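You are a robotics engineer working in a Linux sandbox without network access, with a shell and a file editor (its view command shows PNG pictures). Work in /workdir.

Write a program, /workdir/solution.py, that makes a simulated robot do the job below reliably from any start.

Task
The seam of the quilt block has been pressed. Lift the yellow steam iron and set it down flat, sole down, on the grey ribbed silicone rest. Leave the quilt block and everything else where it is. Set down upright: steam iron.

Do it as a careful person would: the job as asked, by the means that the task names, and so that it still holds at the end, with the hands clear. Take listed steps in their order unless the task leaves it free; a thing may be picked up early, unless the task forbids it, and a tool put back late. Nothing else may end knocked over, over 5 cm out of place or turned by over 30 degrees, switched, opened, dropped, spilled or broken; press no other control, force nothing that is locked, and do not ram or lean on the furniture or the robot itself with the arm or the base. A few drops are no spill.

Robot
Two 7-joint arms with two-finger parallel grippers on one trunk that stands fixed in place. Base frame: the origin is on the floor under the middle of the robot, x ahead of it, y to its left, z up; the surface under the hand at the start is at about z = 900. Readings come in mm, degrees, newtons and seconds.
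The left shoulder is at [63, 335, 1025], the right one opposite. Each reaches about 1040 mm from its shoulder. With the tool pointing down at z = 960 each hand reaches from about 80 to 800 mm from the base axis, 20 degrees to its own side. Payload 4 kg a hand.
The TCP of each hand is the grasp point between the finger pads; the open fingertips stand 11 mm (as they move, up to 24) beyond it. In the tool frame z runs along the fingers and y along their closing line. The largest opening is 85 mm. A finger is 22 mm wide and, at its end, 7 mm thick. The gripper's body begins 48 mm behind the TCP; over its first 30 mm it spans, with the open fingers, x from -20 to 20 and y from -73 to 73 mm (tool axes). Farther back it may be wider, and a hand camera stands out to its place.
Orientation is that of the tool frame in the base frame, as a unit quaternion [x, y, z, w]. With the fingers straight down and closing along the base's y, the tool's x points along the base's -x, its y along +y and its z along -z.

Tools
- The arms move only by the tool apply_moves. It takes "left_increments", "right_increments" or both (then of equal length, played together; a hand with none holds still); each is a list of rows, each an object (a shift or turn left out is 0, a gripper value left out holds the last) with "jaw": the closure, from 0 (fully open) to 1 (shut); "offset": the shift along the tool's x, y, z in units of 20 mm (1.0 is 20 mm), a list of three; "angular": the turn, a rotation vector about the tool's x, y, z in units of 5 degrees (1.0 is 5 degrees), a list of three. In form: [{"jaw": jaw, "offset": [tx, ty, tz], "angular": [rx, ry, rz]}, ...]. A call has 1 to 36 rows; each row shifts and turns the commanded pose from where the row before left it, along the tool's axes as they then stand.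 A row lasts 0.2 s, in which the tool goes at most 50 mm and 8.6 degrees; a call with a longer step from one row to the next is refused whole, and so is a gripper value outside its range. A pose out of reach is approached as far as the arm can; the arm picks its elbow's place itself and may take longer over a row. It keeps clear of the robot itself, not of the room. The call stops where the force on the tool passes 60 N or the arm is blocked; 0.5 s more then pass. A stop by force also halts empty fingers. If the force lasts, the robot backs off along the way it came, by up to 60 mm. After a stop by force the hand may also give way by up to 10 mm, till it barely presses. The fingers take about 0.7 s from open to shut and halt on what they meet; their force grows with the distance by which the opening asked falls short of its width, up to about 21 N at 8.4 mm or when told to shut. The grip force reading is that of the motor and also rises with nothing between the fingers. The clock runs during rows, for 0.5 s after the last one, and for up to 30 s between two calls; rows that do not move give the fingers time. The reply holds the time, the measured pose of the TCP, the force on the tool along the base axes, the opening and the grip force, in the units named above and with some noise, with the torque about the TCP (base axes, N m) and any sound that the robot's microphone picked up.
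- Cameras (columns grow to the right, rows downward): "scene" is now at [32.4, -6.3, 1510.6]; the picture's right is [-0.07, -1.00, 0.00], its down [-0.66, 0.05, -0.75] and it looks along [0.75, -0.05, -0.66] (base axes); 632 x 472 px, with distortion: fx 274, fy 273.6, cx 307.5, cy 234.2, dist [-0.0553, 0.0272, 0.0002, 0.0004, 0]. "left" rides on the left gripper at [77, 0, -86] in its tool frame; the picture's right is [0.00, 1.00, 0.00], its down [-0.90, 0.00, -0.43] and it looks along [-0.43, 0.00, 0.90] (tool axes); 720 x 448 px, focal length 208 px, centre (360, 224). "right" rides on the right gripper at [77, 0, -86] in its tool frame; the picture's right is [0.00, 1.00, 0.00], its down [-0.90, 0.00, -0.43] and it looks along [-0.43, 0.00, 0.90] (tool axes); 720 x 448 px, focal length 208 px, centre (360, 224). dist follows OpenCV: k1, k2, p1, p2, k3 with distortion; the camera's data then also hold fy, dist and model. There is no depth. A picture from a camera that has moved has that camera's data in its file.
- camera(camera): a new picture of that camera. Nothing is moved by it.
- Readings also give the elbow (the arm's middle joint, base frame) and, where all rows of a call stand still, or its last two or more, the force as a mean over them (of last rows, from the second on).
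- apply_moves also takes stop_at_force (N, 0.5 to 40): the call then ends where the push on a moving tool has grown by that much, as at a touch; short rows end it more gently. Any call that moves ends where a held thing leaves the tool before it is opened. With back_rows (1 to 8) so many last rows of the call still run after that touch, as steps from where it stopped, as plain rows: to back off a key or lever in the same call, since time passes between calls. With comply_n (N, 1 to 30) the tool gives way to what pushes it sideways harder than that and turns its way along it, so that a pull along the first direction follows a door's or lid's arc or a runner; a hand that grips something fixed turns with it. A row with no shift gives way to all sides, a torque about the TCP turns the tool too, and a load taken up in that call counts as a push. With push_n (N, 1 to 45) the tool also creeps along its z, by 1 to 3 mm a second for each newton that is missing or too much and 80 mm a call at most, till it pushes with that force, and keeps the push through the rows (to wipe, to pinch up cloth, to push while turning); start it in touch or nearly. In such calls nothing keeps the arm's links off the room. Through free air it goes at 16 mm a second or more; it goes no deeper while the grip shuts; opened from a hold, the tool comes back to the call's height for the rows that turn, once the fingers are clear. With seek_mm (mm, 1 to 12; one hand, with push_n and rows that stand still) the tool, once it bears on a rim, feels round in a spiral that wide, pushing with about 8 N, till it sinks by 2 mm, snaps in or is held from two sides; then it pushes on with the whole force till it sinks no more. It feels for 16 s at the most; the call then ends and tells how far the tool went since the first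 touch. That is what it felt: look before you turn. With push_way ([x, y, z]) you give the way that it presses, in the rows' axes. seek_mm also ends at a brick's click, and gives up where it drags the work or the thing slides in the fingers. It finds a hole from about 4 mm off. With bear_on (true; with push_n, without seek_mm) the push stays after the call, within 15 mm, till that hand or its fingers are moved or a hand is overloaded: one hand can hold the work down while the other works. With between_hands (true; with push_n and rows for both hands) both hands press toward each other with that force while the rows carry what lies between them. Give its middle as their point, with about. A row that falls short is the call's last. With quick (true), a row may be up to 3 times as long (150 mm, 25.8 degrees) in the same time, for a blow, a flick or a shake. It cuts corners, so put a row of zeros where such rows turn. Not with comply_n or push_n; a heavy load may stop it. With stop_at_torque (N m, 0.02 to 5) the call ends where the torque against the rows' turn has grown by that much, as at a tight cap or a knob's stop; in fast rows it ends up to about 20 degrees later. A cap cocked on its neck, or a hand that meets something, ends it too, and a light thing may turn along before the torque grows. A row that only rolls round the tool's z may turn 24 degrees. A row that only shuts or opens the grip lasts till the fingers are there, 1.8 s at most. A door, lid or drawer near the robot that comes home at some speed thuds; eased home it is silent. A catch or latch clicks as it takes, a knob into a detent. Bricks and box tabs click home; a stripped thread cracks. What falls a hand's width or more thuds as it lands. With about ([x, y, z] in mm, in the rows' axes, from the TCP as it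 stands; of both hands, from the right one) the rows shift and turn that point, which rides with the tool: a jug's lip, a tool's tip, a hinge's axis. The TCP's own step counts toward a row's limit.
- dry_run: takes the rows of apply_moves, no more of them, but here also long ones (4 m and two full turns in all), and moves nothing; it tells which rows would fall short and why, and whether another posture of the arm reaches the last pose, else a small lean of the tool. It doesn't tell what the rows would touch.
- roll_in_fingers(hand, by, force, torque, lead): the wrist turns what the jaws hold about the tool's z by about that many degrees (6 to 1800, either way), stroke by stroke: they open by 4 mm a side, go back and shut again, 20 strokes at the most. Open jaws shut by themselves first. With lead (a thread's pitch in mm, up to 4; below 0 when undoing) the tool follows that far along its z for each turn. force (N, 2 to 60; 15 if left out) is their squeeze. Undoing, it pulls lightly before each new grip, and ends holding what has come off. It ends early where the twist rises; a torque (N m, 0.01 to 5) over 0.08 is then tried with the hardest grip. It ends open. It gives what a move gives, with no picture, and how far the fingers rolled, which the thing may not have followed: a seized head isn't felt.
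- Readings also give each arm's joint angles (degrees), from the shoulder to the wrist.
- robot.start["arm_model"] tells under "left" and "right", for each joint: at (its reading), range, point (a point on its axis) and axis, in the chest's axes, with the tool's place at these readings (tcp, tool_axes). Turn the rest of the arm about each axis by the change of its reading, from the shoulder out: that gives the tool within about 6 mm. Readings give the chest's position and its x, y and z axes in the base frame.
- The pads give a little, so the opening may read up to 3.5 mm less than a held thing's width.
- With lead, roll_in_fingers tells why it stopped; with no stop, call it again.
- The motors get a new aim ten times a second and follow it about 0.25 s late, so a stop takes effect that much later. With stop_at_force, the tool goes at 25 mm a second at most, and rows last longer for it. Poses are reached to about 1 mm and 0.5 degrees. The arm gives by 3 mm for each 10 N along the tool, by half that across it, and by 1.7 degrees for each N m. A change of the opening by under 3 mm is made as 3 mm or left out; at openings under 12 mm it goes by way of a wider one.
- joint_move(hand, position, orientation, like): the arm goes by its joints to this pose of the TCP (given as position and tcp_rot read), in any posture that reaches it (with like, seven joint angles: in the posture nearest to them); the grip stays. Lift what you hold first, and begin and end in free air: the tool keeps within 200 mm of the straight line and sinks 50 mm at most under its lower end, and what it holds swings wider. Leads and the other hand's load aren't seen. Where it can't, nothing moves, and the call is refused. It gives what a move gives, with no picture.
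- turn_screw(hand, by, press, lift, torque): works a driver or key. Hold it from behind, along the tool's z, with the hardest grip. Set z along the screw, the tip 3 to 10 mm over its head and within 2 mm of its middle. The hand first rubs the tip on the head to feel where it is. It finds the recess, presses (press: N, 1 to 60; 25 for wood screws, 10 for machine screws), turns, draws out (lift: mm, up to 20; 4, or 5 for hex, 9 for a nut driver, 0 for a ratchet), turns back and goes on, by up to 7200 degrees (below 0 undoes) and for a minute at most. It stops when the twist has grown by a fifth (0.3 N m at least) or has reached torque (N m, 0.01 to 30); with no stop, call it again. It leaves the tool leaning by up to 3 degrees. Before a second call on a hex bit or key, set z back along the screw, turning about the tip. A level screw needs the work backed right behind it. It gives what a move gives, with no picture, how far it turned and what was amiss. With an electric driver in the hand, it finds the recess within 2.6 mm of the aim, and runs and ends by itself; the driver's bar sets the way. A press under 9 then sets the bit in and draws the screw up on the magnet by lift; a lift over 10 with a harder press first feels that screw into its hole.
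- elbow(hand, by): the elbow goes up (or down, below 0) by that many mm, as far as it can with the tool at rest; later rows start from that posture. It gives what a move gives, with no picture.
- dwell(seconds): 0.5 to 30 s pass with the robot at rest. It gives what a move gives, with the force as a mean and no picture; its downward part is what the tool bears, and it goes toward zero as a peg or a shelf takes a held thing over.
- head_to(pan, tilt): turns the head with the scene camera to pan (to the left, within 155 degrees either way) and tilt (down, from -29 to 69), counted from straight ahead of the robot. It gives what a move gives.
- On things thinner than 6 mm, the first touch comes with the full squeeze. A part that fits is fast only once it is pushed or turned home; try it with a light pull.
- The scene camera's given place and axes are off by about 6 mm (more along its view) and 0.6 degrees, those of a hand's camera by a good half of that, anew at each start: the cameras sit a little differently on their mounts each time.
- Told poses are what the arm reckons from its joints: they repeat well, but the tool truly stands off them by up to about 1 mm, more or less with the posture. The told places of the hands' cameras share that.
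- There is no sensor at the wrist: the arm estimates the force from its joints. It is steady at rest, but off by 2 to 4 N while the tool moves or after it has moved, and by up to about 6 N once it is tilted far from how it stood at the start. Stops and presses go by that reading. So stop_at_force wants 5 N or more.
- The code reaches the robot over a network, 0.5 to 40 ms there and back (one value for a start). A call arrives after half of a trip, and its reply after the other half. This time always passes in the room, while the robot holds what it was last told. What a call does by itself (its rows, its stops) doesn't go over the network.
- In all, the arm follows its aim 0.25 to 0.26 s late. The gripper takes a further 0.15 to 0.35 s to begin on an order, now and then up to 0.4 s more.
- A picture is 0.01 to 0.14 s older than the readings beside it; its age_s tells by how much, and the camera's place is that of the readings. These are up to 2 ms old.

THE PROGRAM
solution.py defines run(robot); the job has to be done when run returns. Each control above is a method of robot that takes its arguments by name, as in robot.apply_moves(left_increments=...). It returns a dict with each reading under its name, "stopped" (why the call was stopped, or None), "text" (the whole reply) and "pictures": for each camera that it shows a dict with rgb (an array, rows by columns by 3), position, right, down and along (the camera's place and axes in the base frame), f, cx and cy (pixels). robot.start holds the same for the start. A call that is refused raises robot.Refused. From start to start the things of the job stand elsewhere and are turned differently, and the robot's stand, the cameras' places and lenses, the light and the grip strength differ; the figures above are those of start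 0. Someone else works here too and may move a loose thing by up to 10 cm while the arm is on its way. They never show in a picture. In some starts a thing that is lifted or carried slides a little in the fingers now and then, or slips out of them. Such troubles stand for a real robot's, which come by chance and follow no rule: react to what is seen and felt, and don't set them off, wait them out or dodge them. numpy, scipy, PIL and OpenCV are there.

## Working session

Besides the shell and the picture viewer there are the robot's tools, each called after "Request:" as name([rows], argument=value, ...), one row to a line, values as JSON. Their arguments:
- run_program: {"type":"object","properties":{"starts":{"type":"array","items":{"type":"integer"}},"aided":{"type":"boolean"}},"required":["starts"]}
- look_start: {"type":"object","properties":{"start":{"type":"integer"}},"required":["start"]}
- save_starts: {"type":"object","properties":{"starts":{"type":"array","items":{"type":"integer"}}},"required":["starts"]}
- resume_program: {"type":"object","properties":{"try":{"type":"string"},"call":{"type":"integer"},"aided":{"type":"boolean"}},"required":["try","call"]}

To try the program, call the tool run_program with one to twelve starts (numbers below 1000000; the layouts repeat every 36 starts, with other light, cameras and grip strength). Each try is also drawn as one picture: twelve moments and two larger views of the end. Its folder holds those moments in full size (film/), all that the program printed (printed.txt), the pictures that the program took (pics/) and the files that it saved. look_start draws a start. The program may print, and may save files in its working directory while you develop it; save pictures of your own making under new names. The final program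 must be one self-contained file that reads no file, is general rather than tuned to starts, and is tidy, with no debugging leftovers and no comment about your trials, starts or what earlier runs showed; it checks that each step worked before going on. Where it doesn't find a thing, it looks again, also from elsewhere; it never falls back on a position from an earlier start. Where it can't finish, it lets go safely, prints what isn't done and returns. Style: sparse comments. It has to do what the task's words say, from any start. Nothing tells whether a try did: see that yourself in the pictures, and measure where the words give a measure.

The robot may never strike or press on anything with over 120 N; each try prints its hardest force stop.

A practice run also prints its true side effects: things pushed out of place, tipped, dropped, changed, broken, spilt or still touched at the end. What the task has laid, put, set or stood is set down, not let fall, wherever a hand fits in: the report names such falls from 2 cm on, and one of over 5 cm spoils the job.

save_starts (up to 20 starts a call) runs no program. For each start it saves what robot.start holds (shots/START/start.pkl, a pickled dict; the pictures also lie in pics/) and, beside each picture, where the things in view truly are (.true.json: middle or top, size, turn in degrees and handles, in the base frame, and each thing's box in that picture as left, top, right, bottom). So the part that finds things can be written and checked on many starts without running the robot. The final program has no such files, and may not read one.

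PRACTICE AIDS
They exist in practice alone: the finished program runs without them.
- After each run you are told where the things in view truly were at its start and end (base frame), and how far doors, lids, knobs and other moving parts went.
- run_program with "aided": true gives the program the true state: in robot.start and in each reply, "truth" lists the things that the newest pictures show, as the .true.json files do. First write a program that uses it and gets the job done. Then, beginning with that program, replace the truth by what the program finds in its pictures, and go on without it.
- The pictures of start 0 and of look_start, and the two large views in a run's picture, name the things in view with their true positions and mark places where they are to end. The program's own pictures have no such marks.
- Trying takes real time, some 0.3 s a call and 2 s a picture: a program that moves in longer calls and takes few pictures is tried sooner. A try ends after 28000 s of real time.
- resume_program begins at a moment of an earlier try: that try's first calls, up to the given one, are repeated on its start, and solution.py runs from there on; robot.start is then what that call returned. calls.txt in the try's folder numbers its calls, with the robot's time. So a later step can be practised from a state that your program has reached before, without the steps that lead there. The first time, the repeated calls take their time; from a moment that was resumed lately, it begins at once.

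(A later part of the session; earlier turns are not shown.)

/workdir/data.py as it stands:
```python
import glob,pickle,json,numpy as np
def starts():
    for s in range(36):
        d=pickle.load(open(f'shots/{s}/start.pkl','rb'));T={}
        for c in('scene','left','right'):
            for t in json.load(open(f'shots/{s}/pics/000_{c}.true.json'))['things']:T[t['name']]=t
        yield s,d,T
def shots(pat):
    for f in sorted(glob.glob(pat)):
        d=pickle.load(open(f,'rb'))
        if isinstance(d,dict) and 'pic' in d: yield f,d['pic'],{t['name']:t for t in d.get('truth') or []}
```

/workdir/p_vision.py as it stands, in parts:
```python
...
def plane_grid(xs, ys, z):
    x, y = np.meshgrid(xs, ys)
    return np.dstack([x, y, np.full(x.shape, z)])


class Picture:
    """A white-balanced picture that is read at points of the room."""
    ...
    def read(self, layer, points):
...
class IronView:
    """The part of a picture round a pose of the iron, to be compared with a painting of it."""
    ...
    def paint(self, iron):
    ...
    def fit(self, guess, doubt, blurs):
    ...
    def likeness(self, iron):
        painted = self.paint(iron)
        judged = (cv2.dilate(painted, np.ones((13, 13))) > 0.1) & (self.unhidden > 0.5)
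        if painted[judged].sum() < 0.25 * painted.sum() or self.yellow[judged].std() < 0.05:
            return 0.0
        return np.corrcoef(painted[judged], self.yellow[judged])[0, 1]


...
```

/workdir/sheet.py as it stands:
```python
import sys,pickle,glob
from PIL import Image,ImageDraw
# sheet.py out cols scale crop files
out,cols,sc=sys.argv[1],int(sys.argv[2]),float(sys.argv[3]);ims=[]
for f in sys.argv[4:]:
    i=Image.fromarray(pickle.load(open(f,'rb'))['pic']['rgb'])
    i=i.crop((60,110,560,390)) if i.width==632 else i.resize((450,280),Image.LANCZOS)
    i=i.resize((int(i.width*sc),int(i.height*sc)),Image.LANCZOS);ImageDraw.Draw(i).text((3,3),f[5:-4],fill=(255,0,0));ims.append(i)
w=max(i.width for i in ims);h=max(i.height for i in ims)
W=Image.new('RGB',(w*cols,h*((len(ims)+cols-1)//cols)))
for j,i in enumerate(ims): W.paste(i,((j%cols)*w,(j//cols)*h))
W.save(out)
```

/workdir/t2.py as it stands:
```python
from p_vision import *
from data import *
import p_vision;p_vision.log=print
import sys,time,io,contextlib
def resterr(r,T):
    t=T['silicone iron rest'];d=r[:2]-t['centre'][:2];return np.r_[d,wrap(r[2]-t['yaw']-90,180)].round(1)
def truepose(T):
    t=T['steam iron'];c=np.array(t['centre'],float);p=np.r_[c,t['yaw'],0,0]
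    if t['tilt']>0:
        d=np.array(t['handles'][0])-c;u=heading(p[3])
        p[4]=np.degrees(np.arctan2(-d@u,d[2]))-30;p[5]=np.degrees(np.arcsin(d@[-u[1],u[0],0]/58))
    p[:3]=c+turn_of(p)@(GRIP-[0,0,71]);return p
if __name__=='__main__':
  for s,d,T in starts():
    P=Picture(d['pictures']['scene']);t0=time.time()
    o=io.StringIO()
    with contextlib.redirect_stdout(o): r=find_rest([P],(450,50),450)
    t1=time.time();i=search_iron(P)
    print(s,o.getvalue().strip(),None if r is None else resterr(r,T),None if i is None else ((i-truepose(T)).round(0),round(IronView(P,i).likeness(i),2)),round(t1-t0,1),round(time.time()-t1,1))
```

View /workdir/runs/016_start8/film.png

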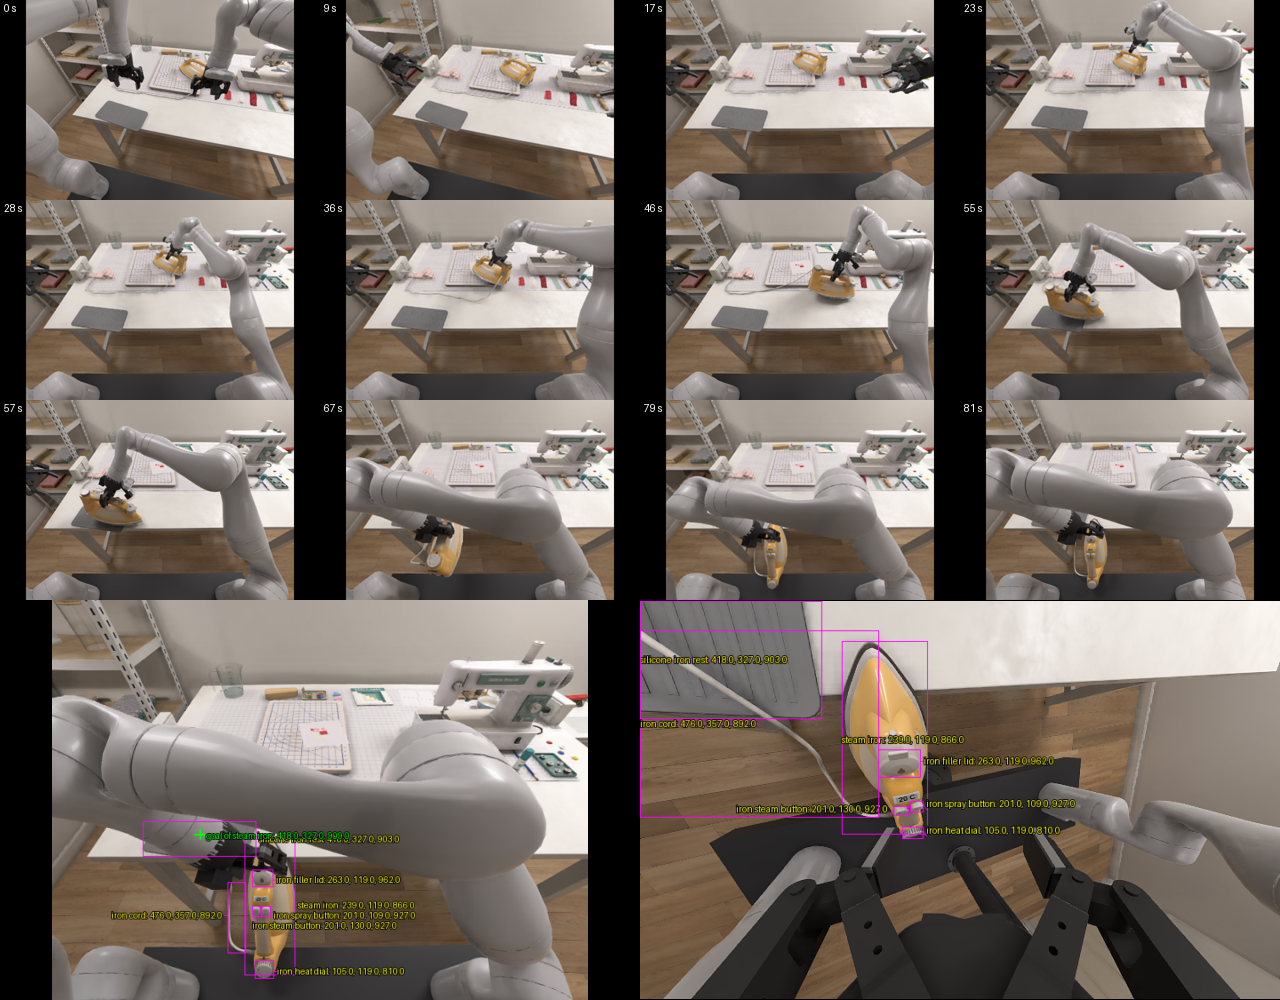

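```bash
cd /workdir && grep -v '^   \[' runs/016_start13/log.txt | cut -c1-190 | head -75; grep -E 'check|views' runs/016_start13/log.txt | cut -c1-250; python sheet.py pics/a.png 4 1 $(ls runs/016_start13/*.pkl | sed -n '5,20p')
```

```text
  move left 4.4 [ 440.  410. 1150.  -90.   45.  -15.] miss [ 0.  0. -0. -0.  0.  0.] F [0.0, -1.2, 2.7] w 85.3 [552. 101.  20.] 
  move right 8.7 [ 440. -410. 1150.   90.   45.   15.] miss [-0. -0.  0. -0.  0. -0.] F [-0.6, 0.8, 0.2] w 85.3 [550. 101.  20.] 
   rest [21 52 21 49] 143 [-0.   0.  -0.8]
survey [ 840. -104. 1044.   51.    0.   -1.] [411. 217. -71.]  ironerr [ 7.1 -7.7 -8.3 -0.5  0.1 -0.7] tilt 0 resterr [ 0.6  3.2 -0.3]
  move left 15.7 [ 405.  511. 1151.  -71.   45.  -15.] miss [-1. -0.  1.  0.  0. -0.] F [0.0, -2.9, 3.0] w 85.3 [542.  99.  19.] 
  move right 19.9 [ 795. -130. 1130.   52.   29.   11.] miss [-1.  1.  0.  0.  0.  0.] F [-0.6, 0.0, 1.1] w 85.3 [712.  76.  37.] 
  hand view [ 829. -106. 1047.   52.    1.    0.]  ironerr [-1.3 -0.3 -4.6 -0.4  1.   0.1] tilt 0
  move right 21.4 [ 806. -127. 1100.   52.   30.    6.] miss [-0. -0.  1.  0. -0.  0.] F [-0.7, -0.4, 0.2] w 85.3 [719.  78.  38.] 
  move right 24.4 [ 829. -106. 1046.   51.   30.    6.] miss [ 1.  1. -1. -0.  0. -0.] F [-1.4, -0.6, 1.4] w 85.3 [720.  74.  39.] 
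  hand view [ 826. -107. 1047.   51.    1.    0.]  ironerr [-3.3  1.5 -4.6 -0.6  1.1  0.1] tilt 0
  move right 31.4 [ 718. -106. 1070.   51.   30.    6.] miss [-1. -0.  1. -0. -0. -0.] F [-1.1, 0.0, -15.5] w 33.7 [635.  58.  33.] 
  move right 40.0 [ 540. -201. 1065.  -63.    9.    6.] miss [ 1.  1. -2.  0.  0. -0.] F [-0.9, -1.0, -13.6] w 33.7 [623.  91.  26.] 
  move right 41.0 [ 540. -206. 1065.  -71.    3.    6.] miss [ 1.  0. -2.  0.  0. -0.] F [-0.7, -0.1, -14.6] w 33.7 [628.  92.  27.] 
  held: not seen
   align [  9.6  -3.7   1.3  -1.1 -11.9  -0.5]
   align None
   rest [40 98 42 97] 285 [-0.2 -0.2 -1.   0.3  0.4 -1.5]
  rest [401. 221. -71.]  resterr [-9.2  7.  -0.1]
over [ 391.  250. 1032.  -71.  -27.    6.] short 0.0 tilted [0. 0. 0.] miss [-149.  456.  -13.   -0.  -30.    0.]
  move right 52.1 [ 403.  251. 1053.  -71.  -27.    6.] miss [ 3.  1.  1. -0.  0.  0.] F [0.3, 0.7, -15.1] w 33.7 [690.  84.  35.] 
  move right 53.0 [ 395.  252. 1053.  -71.  -27.    6.] miss [ 4.  1.  1. -0.  0.  0.] F [-0.2, 0.7, -14.5] w 33.7 [685.  83.  34.] 
  held [ 396.  250. 1062.  -74.  -10.   -0.] [-1. -1. -9.]  ironerr [-8.1 -0.2 -2.7  0.1 -0.1  0.3] tilt 10
   align [ 5.2 -4.5  3.3 -0.3 -0.6 -0.8]
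   align None
   rest [29 56 17 51] 174 [ 0.5 -0.2 -1.1 -0.8  0.3 -1.2]
  rest [404. 222. -71.]  resterr [-6.6  7.  -0. ]
over [ 394.  252. 1023.  -71.  -27.    6.] short 1.0 tilted [ 12. -20.  27.] miss [ 11. -20.  17.   0.  -0.  -0.]
  move right 55.2 [ 405.  232. 1070.  -71.  -27.    6.] miss [-1.  0. -0. -0.  0.  0.] F [-1.5, 1.0, -14.6] w 33.7 [687.  86.  34.] 
  held [ 407.  230. 1079.  -74.  -10.   -0.] [-1. -1. -9.]  ironerr [-8.2 -0.9 -3.2 -0.8  0.6  0.5] tilt 10
   align [ 5.7 -4.3  2.9 -0.5 -0.6 -1. ]
   align None
   rest [23 43 34 51] 165 [ 0.4  0.  -1.1 -0.5 -0.1 -1. ]
  rest [404. 221. -71.]  resterr [-6.7  6.5 -0. ]
over [ 394.  252. 1023.  -71.  -27.    6.] short 1.0 tilted [ 13. -20.  28.] miss [ 2. -0.  0.  0. -0. -0.]
  move right 57.6 [ 407.  232. 1058.  -71.  -27.    6.] miss [ 0. -0. -0. -0. -0. -0.] F [-0.6, -0.1, -13.5] w 33.7 [679.  83.  34.] 
  move right 61.1 [ 394.  251. 1026.  -71.  -27.    6.] miss [-0. -1. 18.  0. -0. -0.] F [-0.2, 0.4, -8.1] w 33.7 [671.  78.  34.] stopped in row 15 (right hand): the force on the tool chang
  held [ 396.  248. 1038.  -72.   -2.   -2.] [ -3.  -2. -12.]  ironerr [-8.  -0.1 -0.8 -0.4  0.1 -0.7] tilt 3
down 6.5 -2.2 [-0. -1.  3.  0. -0. -0.]
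  move right 62.8 [ 394.  252. 1025.  -71.  -27.    6.] miss [-0. -0. 17.  0. -0. -0.] F [-1.7, 0.6, -5.1] w 33.7 [671.  78.  34.] stopped in row 4 (right hand): the force on the tool change
  held [ 396.  249. 1037.  -72.   -2.   -2.] [ -3.  -2. -12.]  ironerr [-8.5  0.  -0.3 -0.5 -0.5  0. ] tilt 3
down 9.5 -1.8 [-0. -0.  2.  0. -0. -0.]
  move right 67.9 [ 412.  220. 1091.  -71.  -27.    6.] miss [-0.  1. -1.  0.  0.  0.] F [-0.8, 1.7, -1.4] w 85.3 [694.  89.  34.] 
  move right 75.6 [ 561.  -13. 1150.  109.   45.   15.] miss [ 0.  1.  0.  0.  0. -0.] F [-1.4, 1.4, -0.2] w 85.3 [624.  82.  29.] 
  move right 76.3 [ 581.  -12. 1150.  109.   45.   15.] miss [ 0.  2.  0.  0.  0. -0.] F [-1.5, 0.7, 0.9] w 85.3 [641.  84.  30.] 
   rest [1 0 0 0] 1 [-0. -0.  0.]
   rest [1 0 0 0] 1 [-0. -0.  0.]
   rest [21  3  5 31] 73 [ 0.   0.  -0.5]
survey [ 400.  247. 1036.  -73.   -2.   -3.] [409. 218. -71.]  ironerr [-3.5  6.3 -0.8 -0.6 -0.8  1.2] tilt 4 resterr [-2.2  3.  -0.8]
  views [' ironerr [-4.3  4.6 -2.6 -0.5 -0.6  1.3] tilt 4', ' ironerr [-8.4 -4.1  6.3  0.1 -0.   2. ] tilt 4', ' ironerr [-1.4  3.1  0.7 -0.6 -1.   0.5] tilt 4']
   align [ 3.4  0.7  2.3 -0.2 -0.1 -0.1]
   align [-6.5  1.5  9.8  0.4  0.5  0.7]
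   align [ 2.9 -2.6  5.2 -0.3 -0.5 -0.7]
   rest [ 0  3 22 11] 75 [ 0.5 -1.  -0.3 -0.6  1.   0.3  0.1 -0.   0. ]
  rest None 
check -0.9 -4.2 [-1.6 -1.4 -2.7]
  move left 90.0 [ 383.  281. 1129.  -73.   22.   -3.] miss [-1. -1.  0.  0.  0.  0.] F [-1.3, -0.4, 2.3] w 85.3 [480.  80.  13.] 
  hand view None 
  move left 93.3 [ 403.  511. 1151.  -71.   45.  -15.] miss [ 1. -1.  1. -0. -0. -0.] F [-0.4, -1.2, 1.3] w 85.3 [542.  99.  19.] 
   rest [1 0 0 0] 1 [ 0.  0. -0.]
   rest [1 0 0 0] 1 [ 0.  0. -0.]
   rest [21  3  5 31] 73 [ 0.  -0.  -0.5]
survey [ 400.  248. 1035.  -73.   -2.   -3.] [409. 218. -71.]  ironerr [-3.5  6.6 -1.2 -0.5 -0.8  1.1] tilt 4 resterr [-2.1  3.1 -0.8]
  views [' ironerr [-4.3  4.5 -2.6 -0.6 -0.6  1.2] tilt 4', ' ironerr [-7.9 -4.3  5.8  0.  -0.1  2. ] tilt 4', ' ironerr [-1.3  3.1  0.5 -0.6 -0.9  0.5] tilt 4']
   align [ 3.3  0.8  2.3 -0.2 -0.1 -0.1]
   align [-6.4  1.2  9.6  0.5  0.4  0.8]
   align [ 3.2 -2.8  5.5 -0.2 -0.5 -0.6]
   rest [ 0  4 18 13] 79 [ 0.8 -1.3 -0.3 -0.4  0.7  0.2 -0.4  0.6 -0.2]
  rest None 
check -0.6 -4.4 [-1.6 -1.4 -2.8]
  move left 110.7 [ 385.  283. 1130.  -72.   22.   -3.] miss [ 1.  1.  1.  0.  0. -0.] F [-1.3, -0.5, 1.6] w 85.3 [481.  80.  13.] 
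  hand view None 
  move left 113.9 [ 402.  511. 1151.  -71.   45.  -15.] miss [ 1. -1.  1. -0. -0.  0.] F [-0.4, -2.2, 1.9] w 85.3 [542.  99.  19.] 
   rest [1 0 0 0] 1 [-0. -0.  0.]
   rest [1 0 0 0] 1 [ 0.  0. -0.]
   rest [21  3  5 31] 72 [ 0.  -0.  -0.5]
  views [' ironerr [-4.3  4.6 -2.6 -0.5 -0.6  1.3] tilt 4', ' ironerr [-8.4 -4.1  6.3  0.1 -0.   2. ] tilt 4', ' ironerr [-1.4  3.1  0.7 -0.6 -1.   0.5] tilt 4']
check -0.9 -4.2 [-1.6 -1.4 -2.7]
  views [' ironerr [-4.3  4.5 -2.6 -0.6 -0.6  1.2] tilt 4', ' ironerr [-7.9 -4.3  5.8  0.  -0.1  2. ] tilt 4', ' ironerr [-1.3  3.1  0.5 -0.6 -0.9  0.5] tilt 4']
check -0.6 -4.4 [-1.6 -1.4 -2.8]
  views [' ironerr [-4.3  5.3 -3.6 -0.5 -0.6  1.4] tilt 4', ' ironerr [-7.7 -4.5  5.7  0.1 -0.   2. ] tilt 4', ' ironerr [-1.2  3.2  0.8 -0.6 -1.   0.6] tilt 4']
check -0.7 -4.1 [-1.5 -1.4 -2.7]
  views [' ironerr [-4.4  5.4 -3.6 -0.5 -0.6  1.4] tilt 4', ' ironerr [-8.  -4.2  5.9  0.  -0.1  2.1] tilt 4', ' ironerr [-1.1  3.3  1.  -0.6 -1.1  0.6] tilt 4']
check -0.8 -4.2 [-1.5 -1.4 -2.6]
  views [' ironerr [-4.3  4.5 -2.4 -0.5 -0.6  1.2] tilt 4', ' ironerr [-8.2 -4.3  6.2 -0.  -0.1  2. ] tilt 4', ' ironerr [-1.2  3.2  0.9 -0.6 -1.   0.6] tilt 4']
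check -0.5 -4.5 [-1.7 -1.5 -2.7]
  views [' ironerr [-4.3  4.6 -2.5 -0.6 -0.5  1.2] tilt 4', ' ironerr [-8.4 -4.   6.5  0.1 -0.   2.1] tilt 4', ' ironerr [-1.1  3.2  0.8 -0.6 -1.1  0.6] tilt 4']
check -1.0 -4.1 [-1.6 -1.4 -2.7]
  views [' ironerr [-4.4  5.6 -4.2 -0.5 -0.6  1.5] tilt 4', ' ironerr [-7.9 -4.4  6.   0.   0.   2. ] tilt 4', ' ironerr [-1.2  3.2  0.9 -0.6 -1.   0.6] tilt 4']
check -0.7 -4.0 [-1.6 -1.4 -2.6]
  views [' ironerr [-4.3  5.2 -3.6 -0.5 -0.6  1.4] tilt 4', ' ironerr [-8.1 -4.2  5.9  0.  -0.1  2.1] tilt 4', ' ironerr [-1.4  3.2  0.6 -0.6 -1.1  0.5] tilt 4']
check -0.7 -4.2 [-1.7 -1.5 -2.7]
```

View /workdir/pics/a.png

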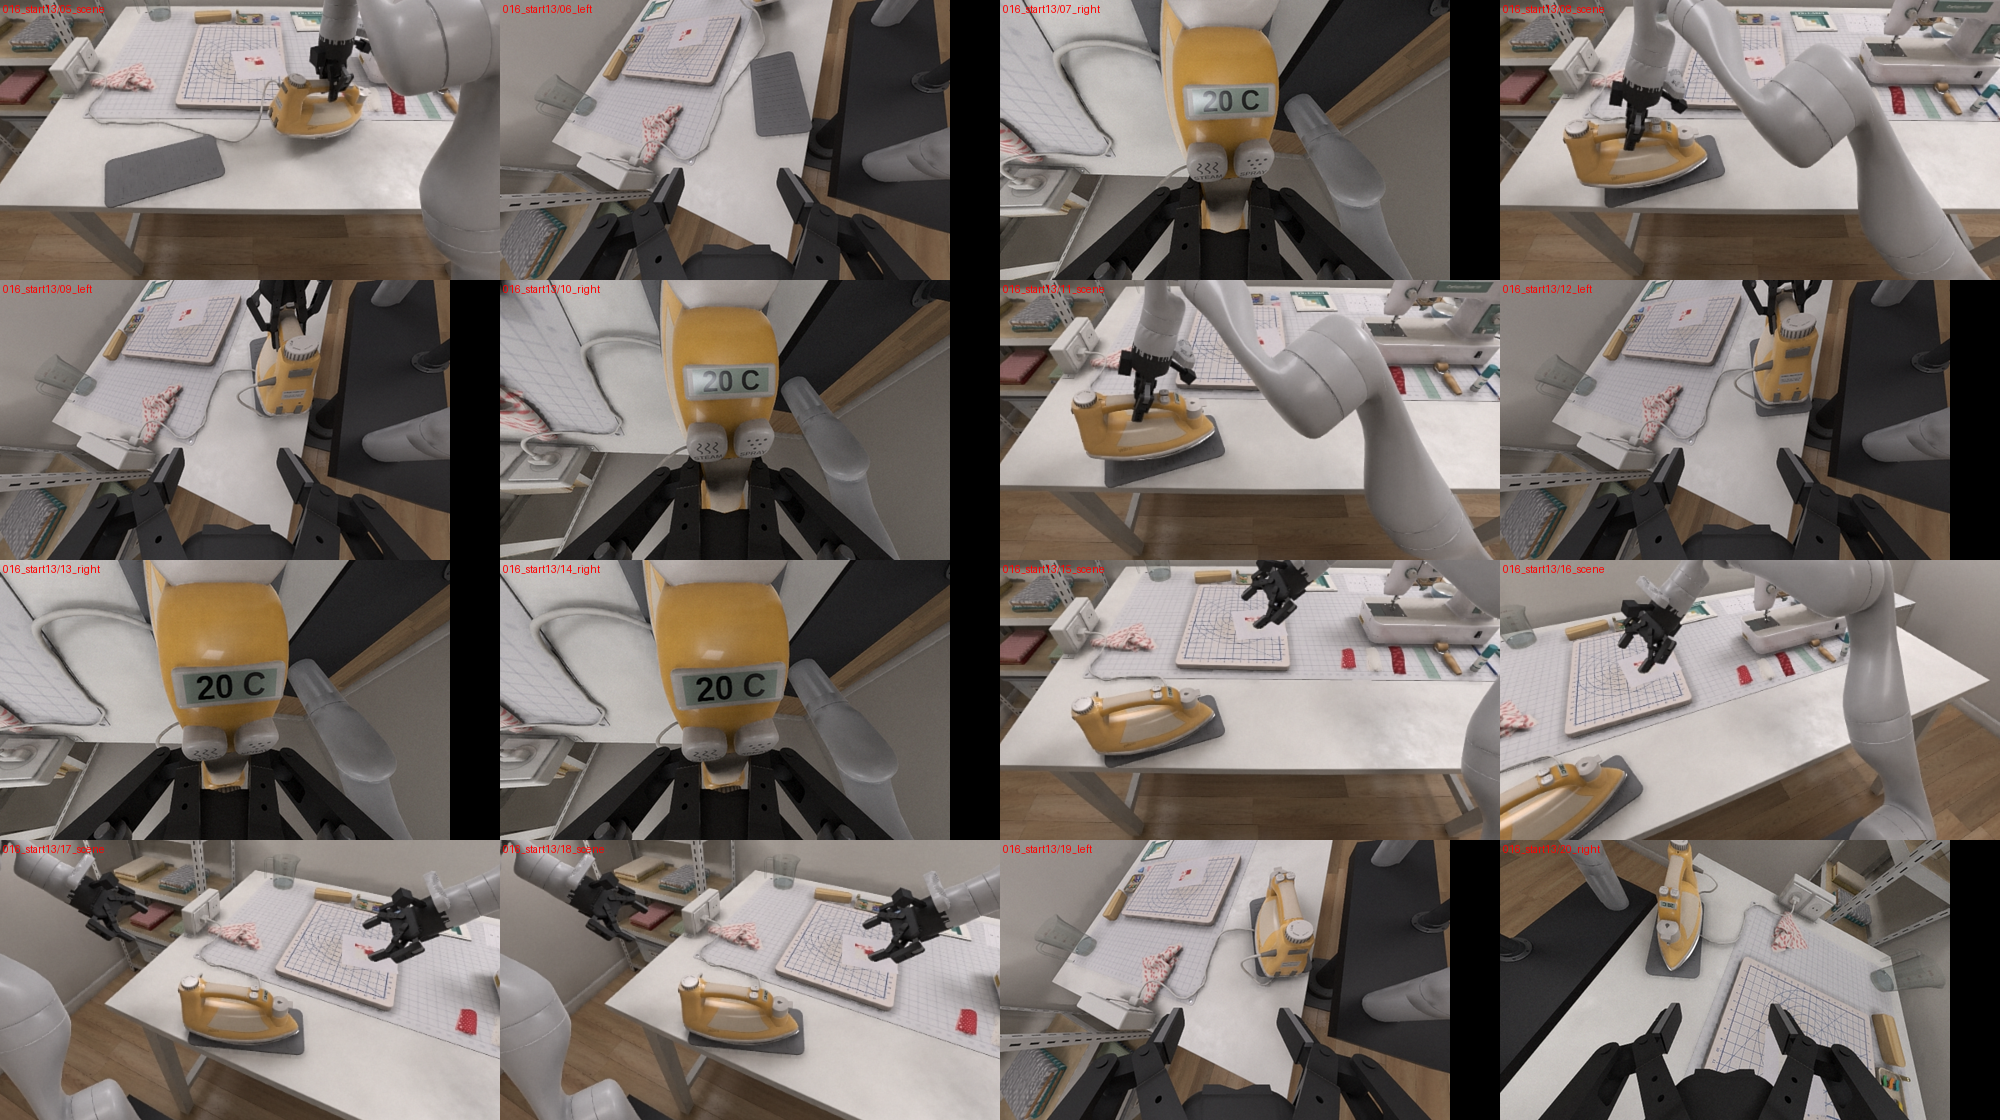

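```bash
cd /workdir && cat > t5.py <<'EOF'
from t2 import *
ims=[]
for pat in sys.argv[1:]:
  for f,P,T in shots(pat):
    P=Picture(P);p0=truepose(T);v=IronView(P,p0);p=v.fit(p0,(10,10,10,5,5,3),(1.5,));q=IronView(P,p0).fit(p0,(10,10,10,5,5,3),(6,3));m=v.paint(p)
    print(f[5:-4],round(v.likeness(p),2),'vis',round((m*v.unhidden).sum()/m.sum(),2),(p-p0).round(0),'coarse',(q-p0).round(0))
    ims.append((np.dstack([v.yellow*v.unhidden+.3*(1-v.unhidden),m,m*.5+.3*(1-v.unhidden)]).clip(0,1)*255).astype(np.uint8))
while len(ims)%7:ims.append(ims[0]*0)
cv2.imwrite('pics/a.png',np.vstack([np.hstack(ims[i:i+7]) for i in range(0,len(ims),7)])[...,::-1])
EOF
python t5.py 'runs/016_start13/0[234679]*.pkl' 'runs/016_start13/1[29]*.pkl' 'runs/016_start13/2[01]*.pkl' 'runs/016_start8/0[3479]*.pkl'
```

```text
016_start13/02_right 0.9 vis 1.0 [-1. -1. -5. -0.  1.  0.] coarse [-1. -1. -5. -0.  1.  0.]
016_start13/03_right 0.81 vis 0.52 [-3. -2. -5. -1.  1.  0.] coarse [-3. -1. -5. -0.  0.  0.]
016_start13/04_right 0.71 vis 0.57 [-2.  5. -6. -1.  2.  1.] coarse [-2.  5. -7. -1.  2.  2.]
016_start13/06_left 0.0 vis 0.01 [-3. -1. -1.  2.  0.  0.] coarse [-3. -1. -0.  2.  0.  0.]
016_start13/07_right 0.83 vis 0.88 [-3.  7.  2.  0. -2.  0.] coarse [-5.  6.  2.  1. -2.  0.]
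016_start13/09_left 0.71 vis 0.95 [-8.  9. 11.  0.  2.  2.] coarse [-8. 11. 16.  1.  2.  3.]
016_start13/12_left 0.75 vis 0.96 [-9.  8.  8. -1.  2.  2.] coarse [-9.  3. -2. -0.  0.  2.]
016_start13/19_left 0.8 vis 1.0 [-7.  4.  3. -0.  0.  1.] coarse [-7.  6.  5.  0.  0.  3.]
016_start13/20_right 0.9 vis 1.0 [ 2.  2.  1. -1. -1.  0.] coarse [ 3.  2.  2. -1. -1.  0.]
016_start13/21_left 0.79 vis 1.0 [-7.  3.  3. -0. -2.  1.] coarse [ -2.  -3.  17.   3. -12.   6.]
016_start8/03_right 0.87 vis 0.48 [ 3. -1. -6. -0. -1.  1.] coarse [ 2.  0. -6. -0. -0.  2.]
016_start8/04_right 0.89 vis 0.78 [-3.  7. -6. -0.  0.  1.] coarse [-3.  7. -6.  0.  0.  2.]
016_start8/07_right 0.83 vis 0.89 [-5.  8. -5.  1. -0.  2.] coarse [-6.  8. -2.  2. -2.  2.]
016_start8/09_left 0.73 vis 0.93 [-8.  8.  8. -5.  1. -1.] coarse [-25.  17.  15. -14.   2.  -1.]
```

View /workdir/pics/a.png

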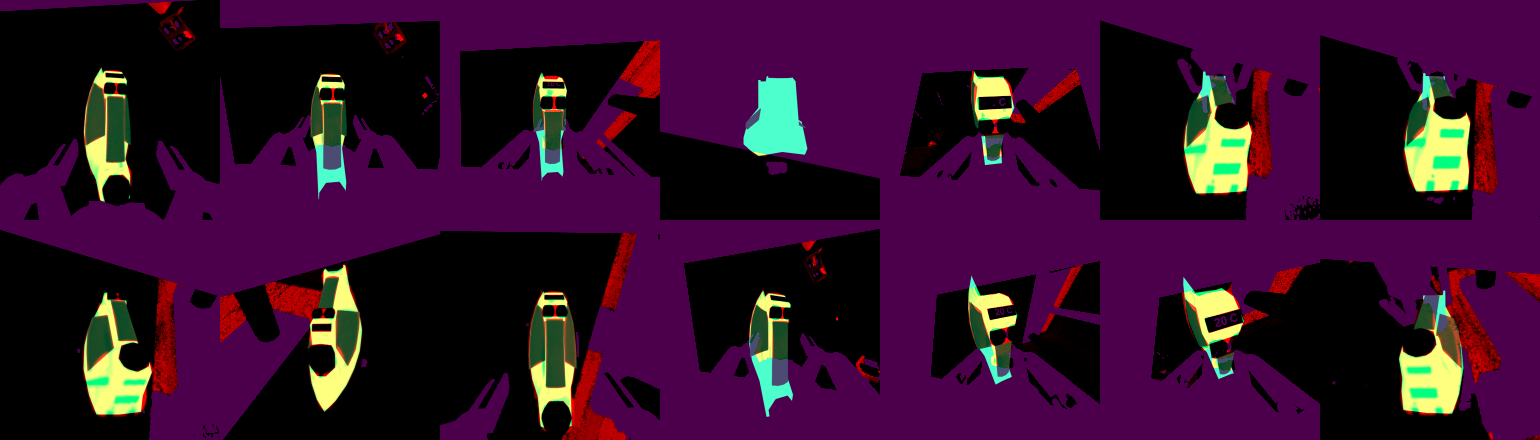

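```bash
cd /workdir && cat > t6.py <<'EOF'
from t2 import *
def one(n,D,T):
    P=Picture(D);p0=truepose(T);v=IronView(P,p0);p=v.fit(p0,(3,3,3,1,1,1),(1.5,));m=cv2.erode(v.paint(p),np.ones((5,5)))>.95
    t=(np.arange(220)-109.5)/v.focal;pts=v.eye+100*plane_grid(t,t,1.)@v.axes
    H=cv2.GaussianBlur(P.hue*P.warmth.clip(0),(0,0),1.5)/(cv2.GaussianBlur(P.warmth.clip(0),(0,0),1.5)+1e-3)
    h,w,l=[P.read(x,pts) for x in(H,P.warmth,P.light)];k=m&(w>.3)&(v.unhidden>.9)
    g=plane_grid(np.arange(200,700,4.),np.arange(-500,500,4.),0.);ray=g-P.eye;tt=P.eye+ray*((900-P.eye[2])/ray[...,2:])
    fh,fw,fl=[P.read(x,g) for x in(H,P.warmth,P.light)];fk=(fw>.3)&(tt[...,0]<T['steam iron0']-600)&(fl>.15)
    if k.sum()>100 and fk.sum()>100:print(n,'iron hue',np.percentile(h[k],[2,20,50]).round(2),'l',np.percentile(l[k],[5,50]).round(2),'floor',np.percentile(fh[fk],[50,80,98]).round(2),'l',np.percentile(fl[fk],[50,95]).round(2),'w',np.median(fw[fk]).round(2))
for s,d,T in starts():
    T['steam iron0']=T['steam iron']['centre'][0]
    if s%4==1: one(s,d['pictures']['scene'],T)
for pat,x in(('runs/016_start13/0[479]*.pkl',841),('runs/016_start13/2[01]*.pkl',841),('runs/016_start8/0[479]*.pkl',891),('runs/015*/0[579]*.pkl',891),('runs/015*/1[23]*.pkl',891)):
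  for f,P,T in shots(pat):T['steam iron0']=x;one(f[5:-4],P,T)
EOF
python t6.py
```

```text
1 iron hue [0.56 0.57 0.59] l [0.53 0.61] floor [0.52 0.54 0.56] l [0.29 0.32] w 0.36
5 iron hue [0.55 0.57 0.58] l [0.54 0.65] floor [0.51 0.53 0.56] l [0.36 0.4 ] w 0.34
9 iron hue [0.55 0.56 0.58] l [0.48 0.65] floor [0.51 0.53 0.55] l [0.33 0.36] w 0.35
13 iron hue [0.55 0.56 0.58] l [0.51 0.66] floor [0.51 0.53 0.55] l [0.31 0.35] w 0.36
17 iron hue [0.54 0.56 0.57] l [0.5  0.62] floor [0.52 0.53 0.55] l [0.3  0.34] w 0.38
21 iron hue [0.56 0.57 0.58] l [0.49 0.66] floor [0.53 0.55 0.58] l [0.29 0.35] w 0.36
25 iron hue [0.55 0.58 0.6 ] l [0.53 0.7 ] floor [0.49 0.52 0.54] l [0.31 0.34] w 0.34
29 iron hue [0.56 0.57 0.58] l [0.49 0.61] floor [0.52 0.54 0.56] l [0.29 0.32] w 0.34
33 iron hue [0.56 0.57 0.59] l [0.48 0.65] floor [0.52 0.54 0.57] l [0.3  0.33] w 0.34
```

```bash
cd /workdir && sed -i 's/np.arange(200,700,4.),np.arange(-500,500,4.)/np.arange(-900,700,8.),np.arange(-1200,1200,8.)/; s/if s%4==1: one/if 0: one/' t6.py && python t6.py
```

```text
016_start13/07_right iron hue [0.55 0.59 0.62] l [0.47 0.71] floor [0.52 0.57 0.6 ] l [0.42 0.61] w 0.38
016_start13/09_left iron hue [0.56 0.57 0.58] l [0.51 0.65] floor [0.51 0.53 0.55] l [0.5  0.55] w 0.35
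016_start13/21_left iron hue [0.57 0.6  0.62] l [0.57 0.81] floor [0.52 0.54 0.56] l [0.48 0.56] w 0.35
016_start8/07_right iron hue [0.58 0.6  0.62] l [0.39 0.63] floor [0.59 0.61 0.62] l [0.52 0.6 ] w 0.59
016_start8/09_left iron hue [0.54 0.56 0.59] l [0.4  0.59] floor [0.5  0.52 0.55] l [0.42 0.54] w 0.36
015_start0/05_v_right iron hue [0.56 0.57 0.58] l [0.4  0.52] floor [0.51 0.54 0.56] l [0.51 0.58] w 0.32
015_start0/07_v_right iron hue [0.55 0.57 0.58] l [0.41 0.52] floor [0.51 0.53 0.55] l [0.46 0.53] w 0.33
015_start0/09_v_right iron hue [0.56 0.58 0.64] l [0.48 0.73] floor [0.51 0.53 0.55] l [0.48 0.55] w 0.33
015_start0/12_v_left iron hue [0.56 0.58 0.61] l [0.5  0.65] floor [0.53 0.54 0.56] l [0.49 0.53] w 0.33
```

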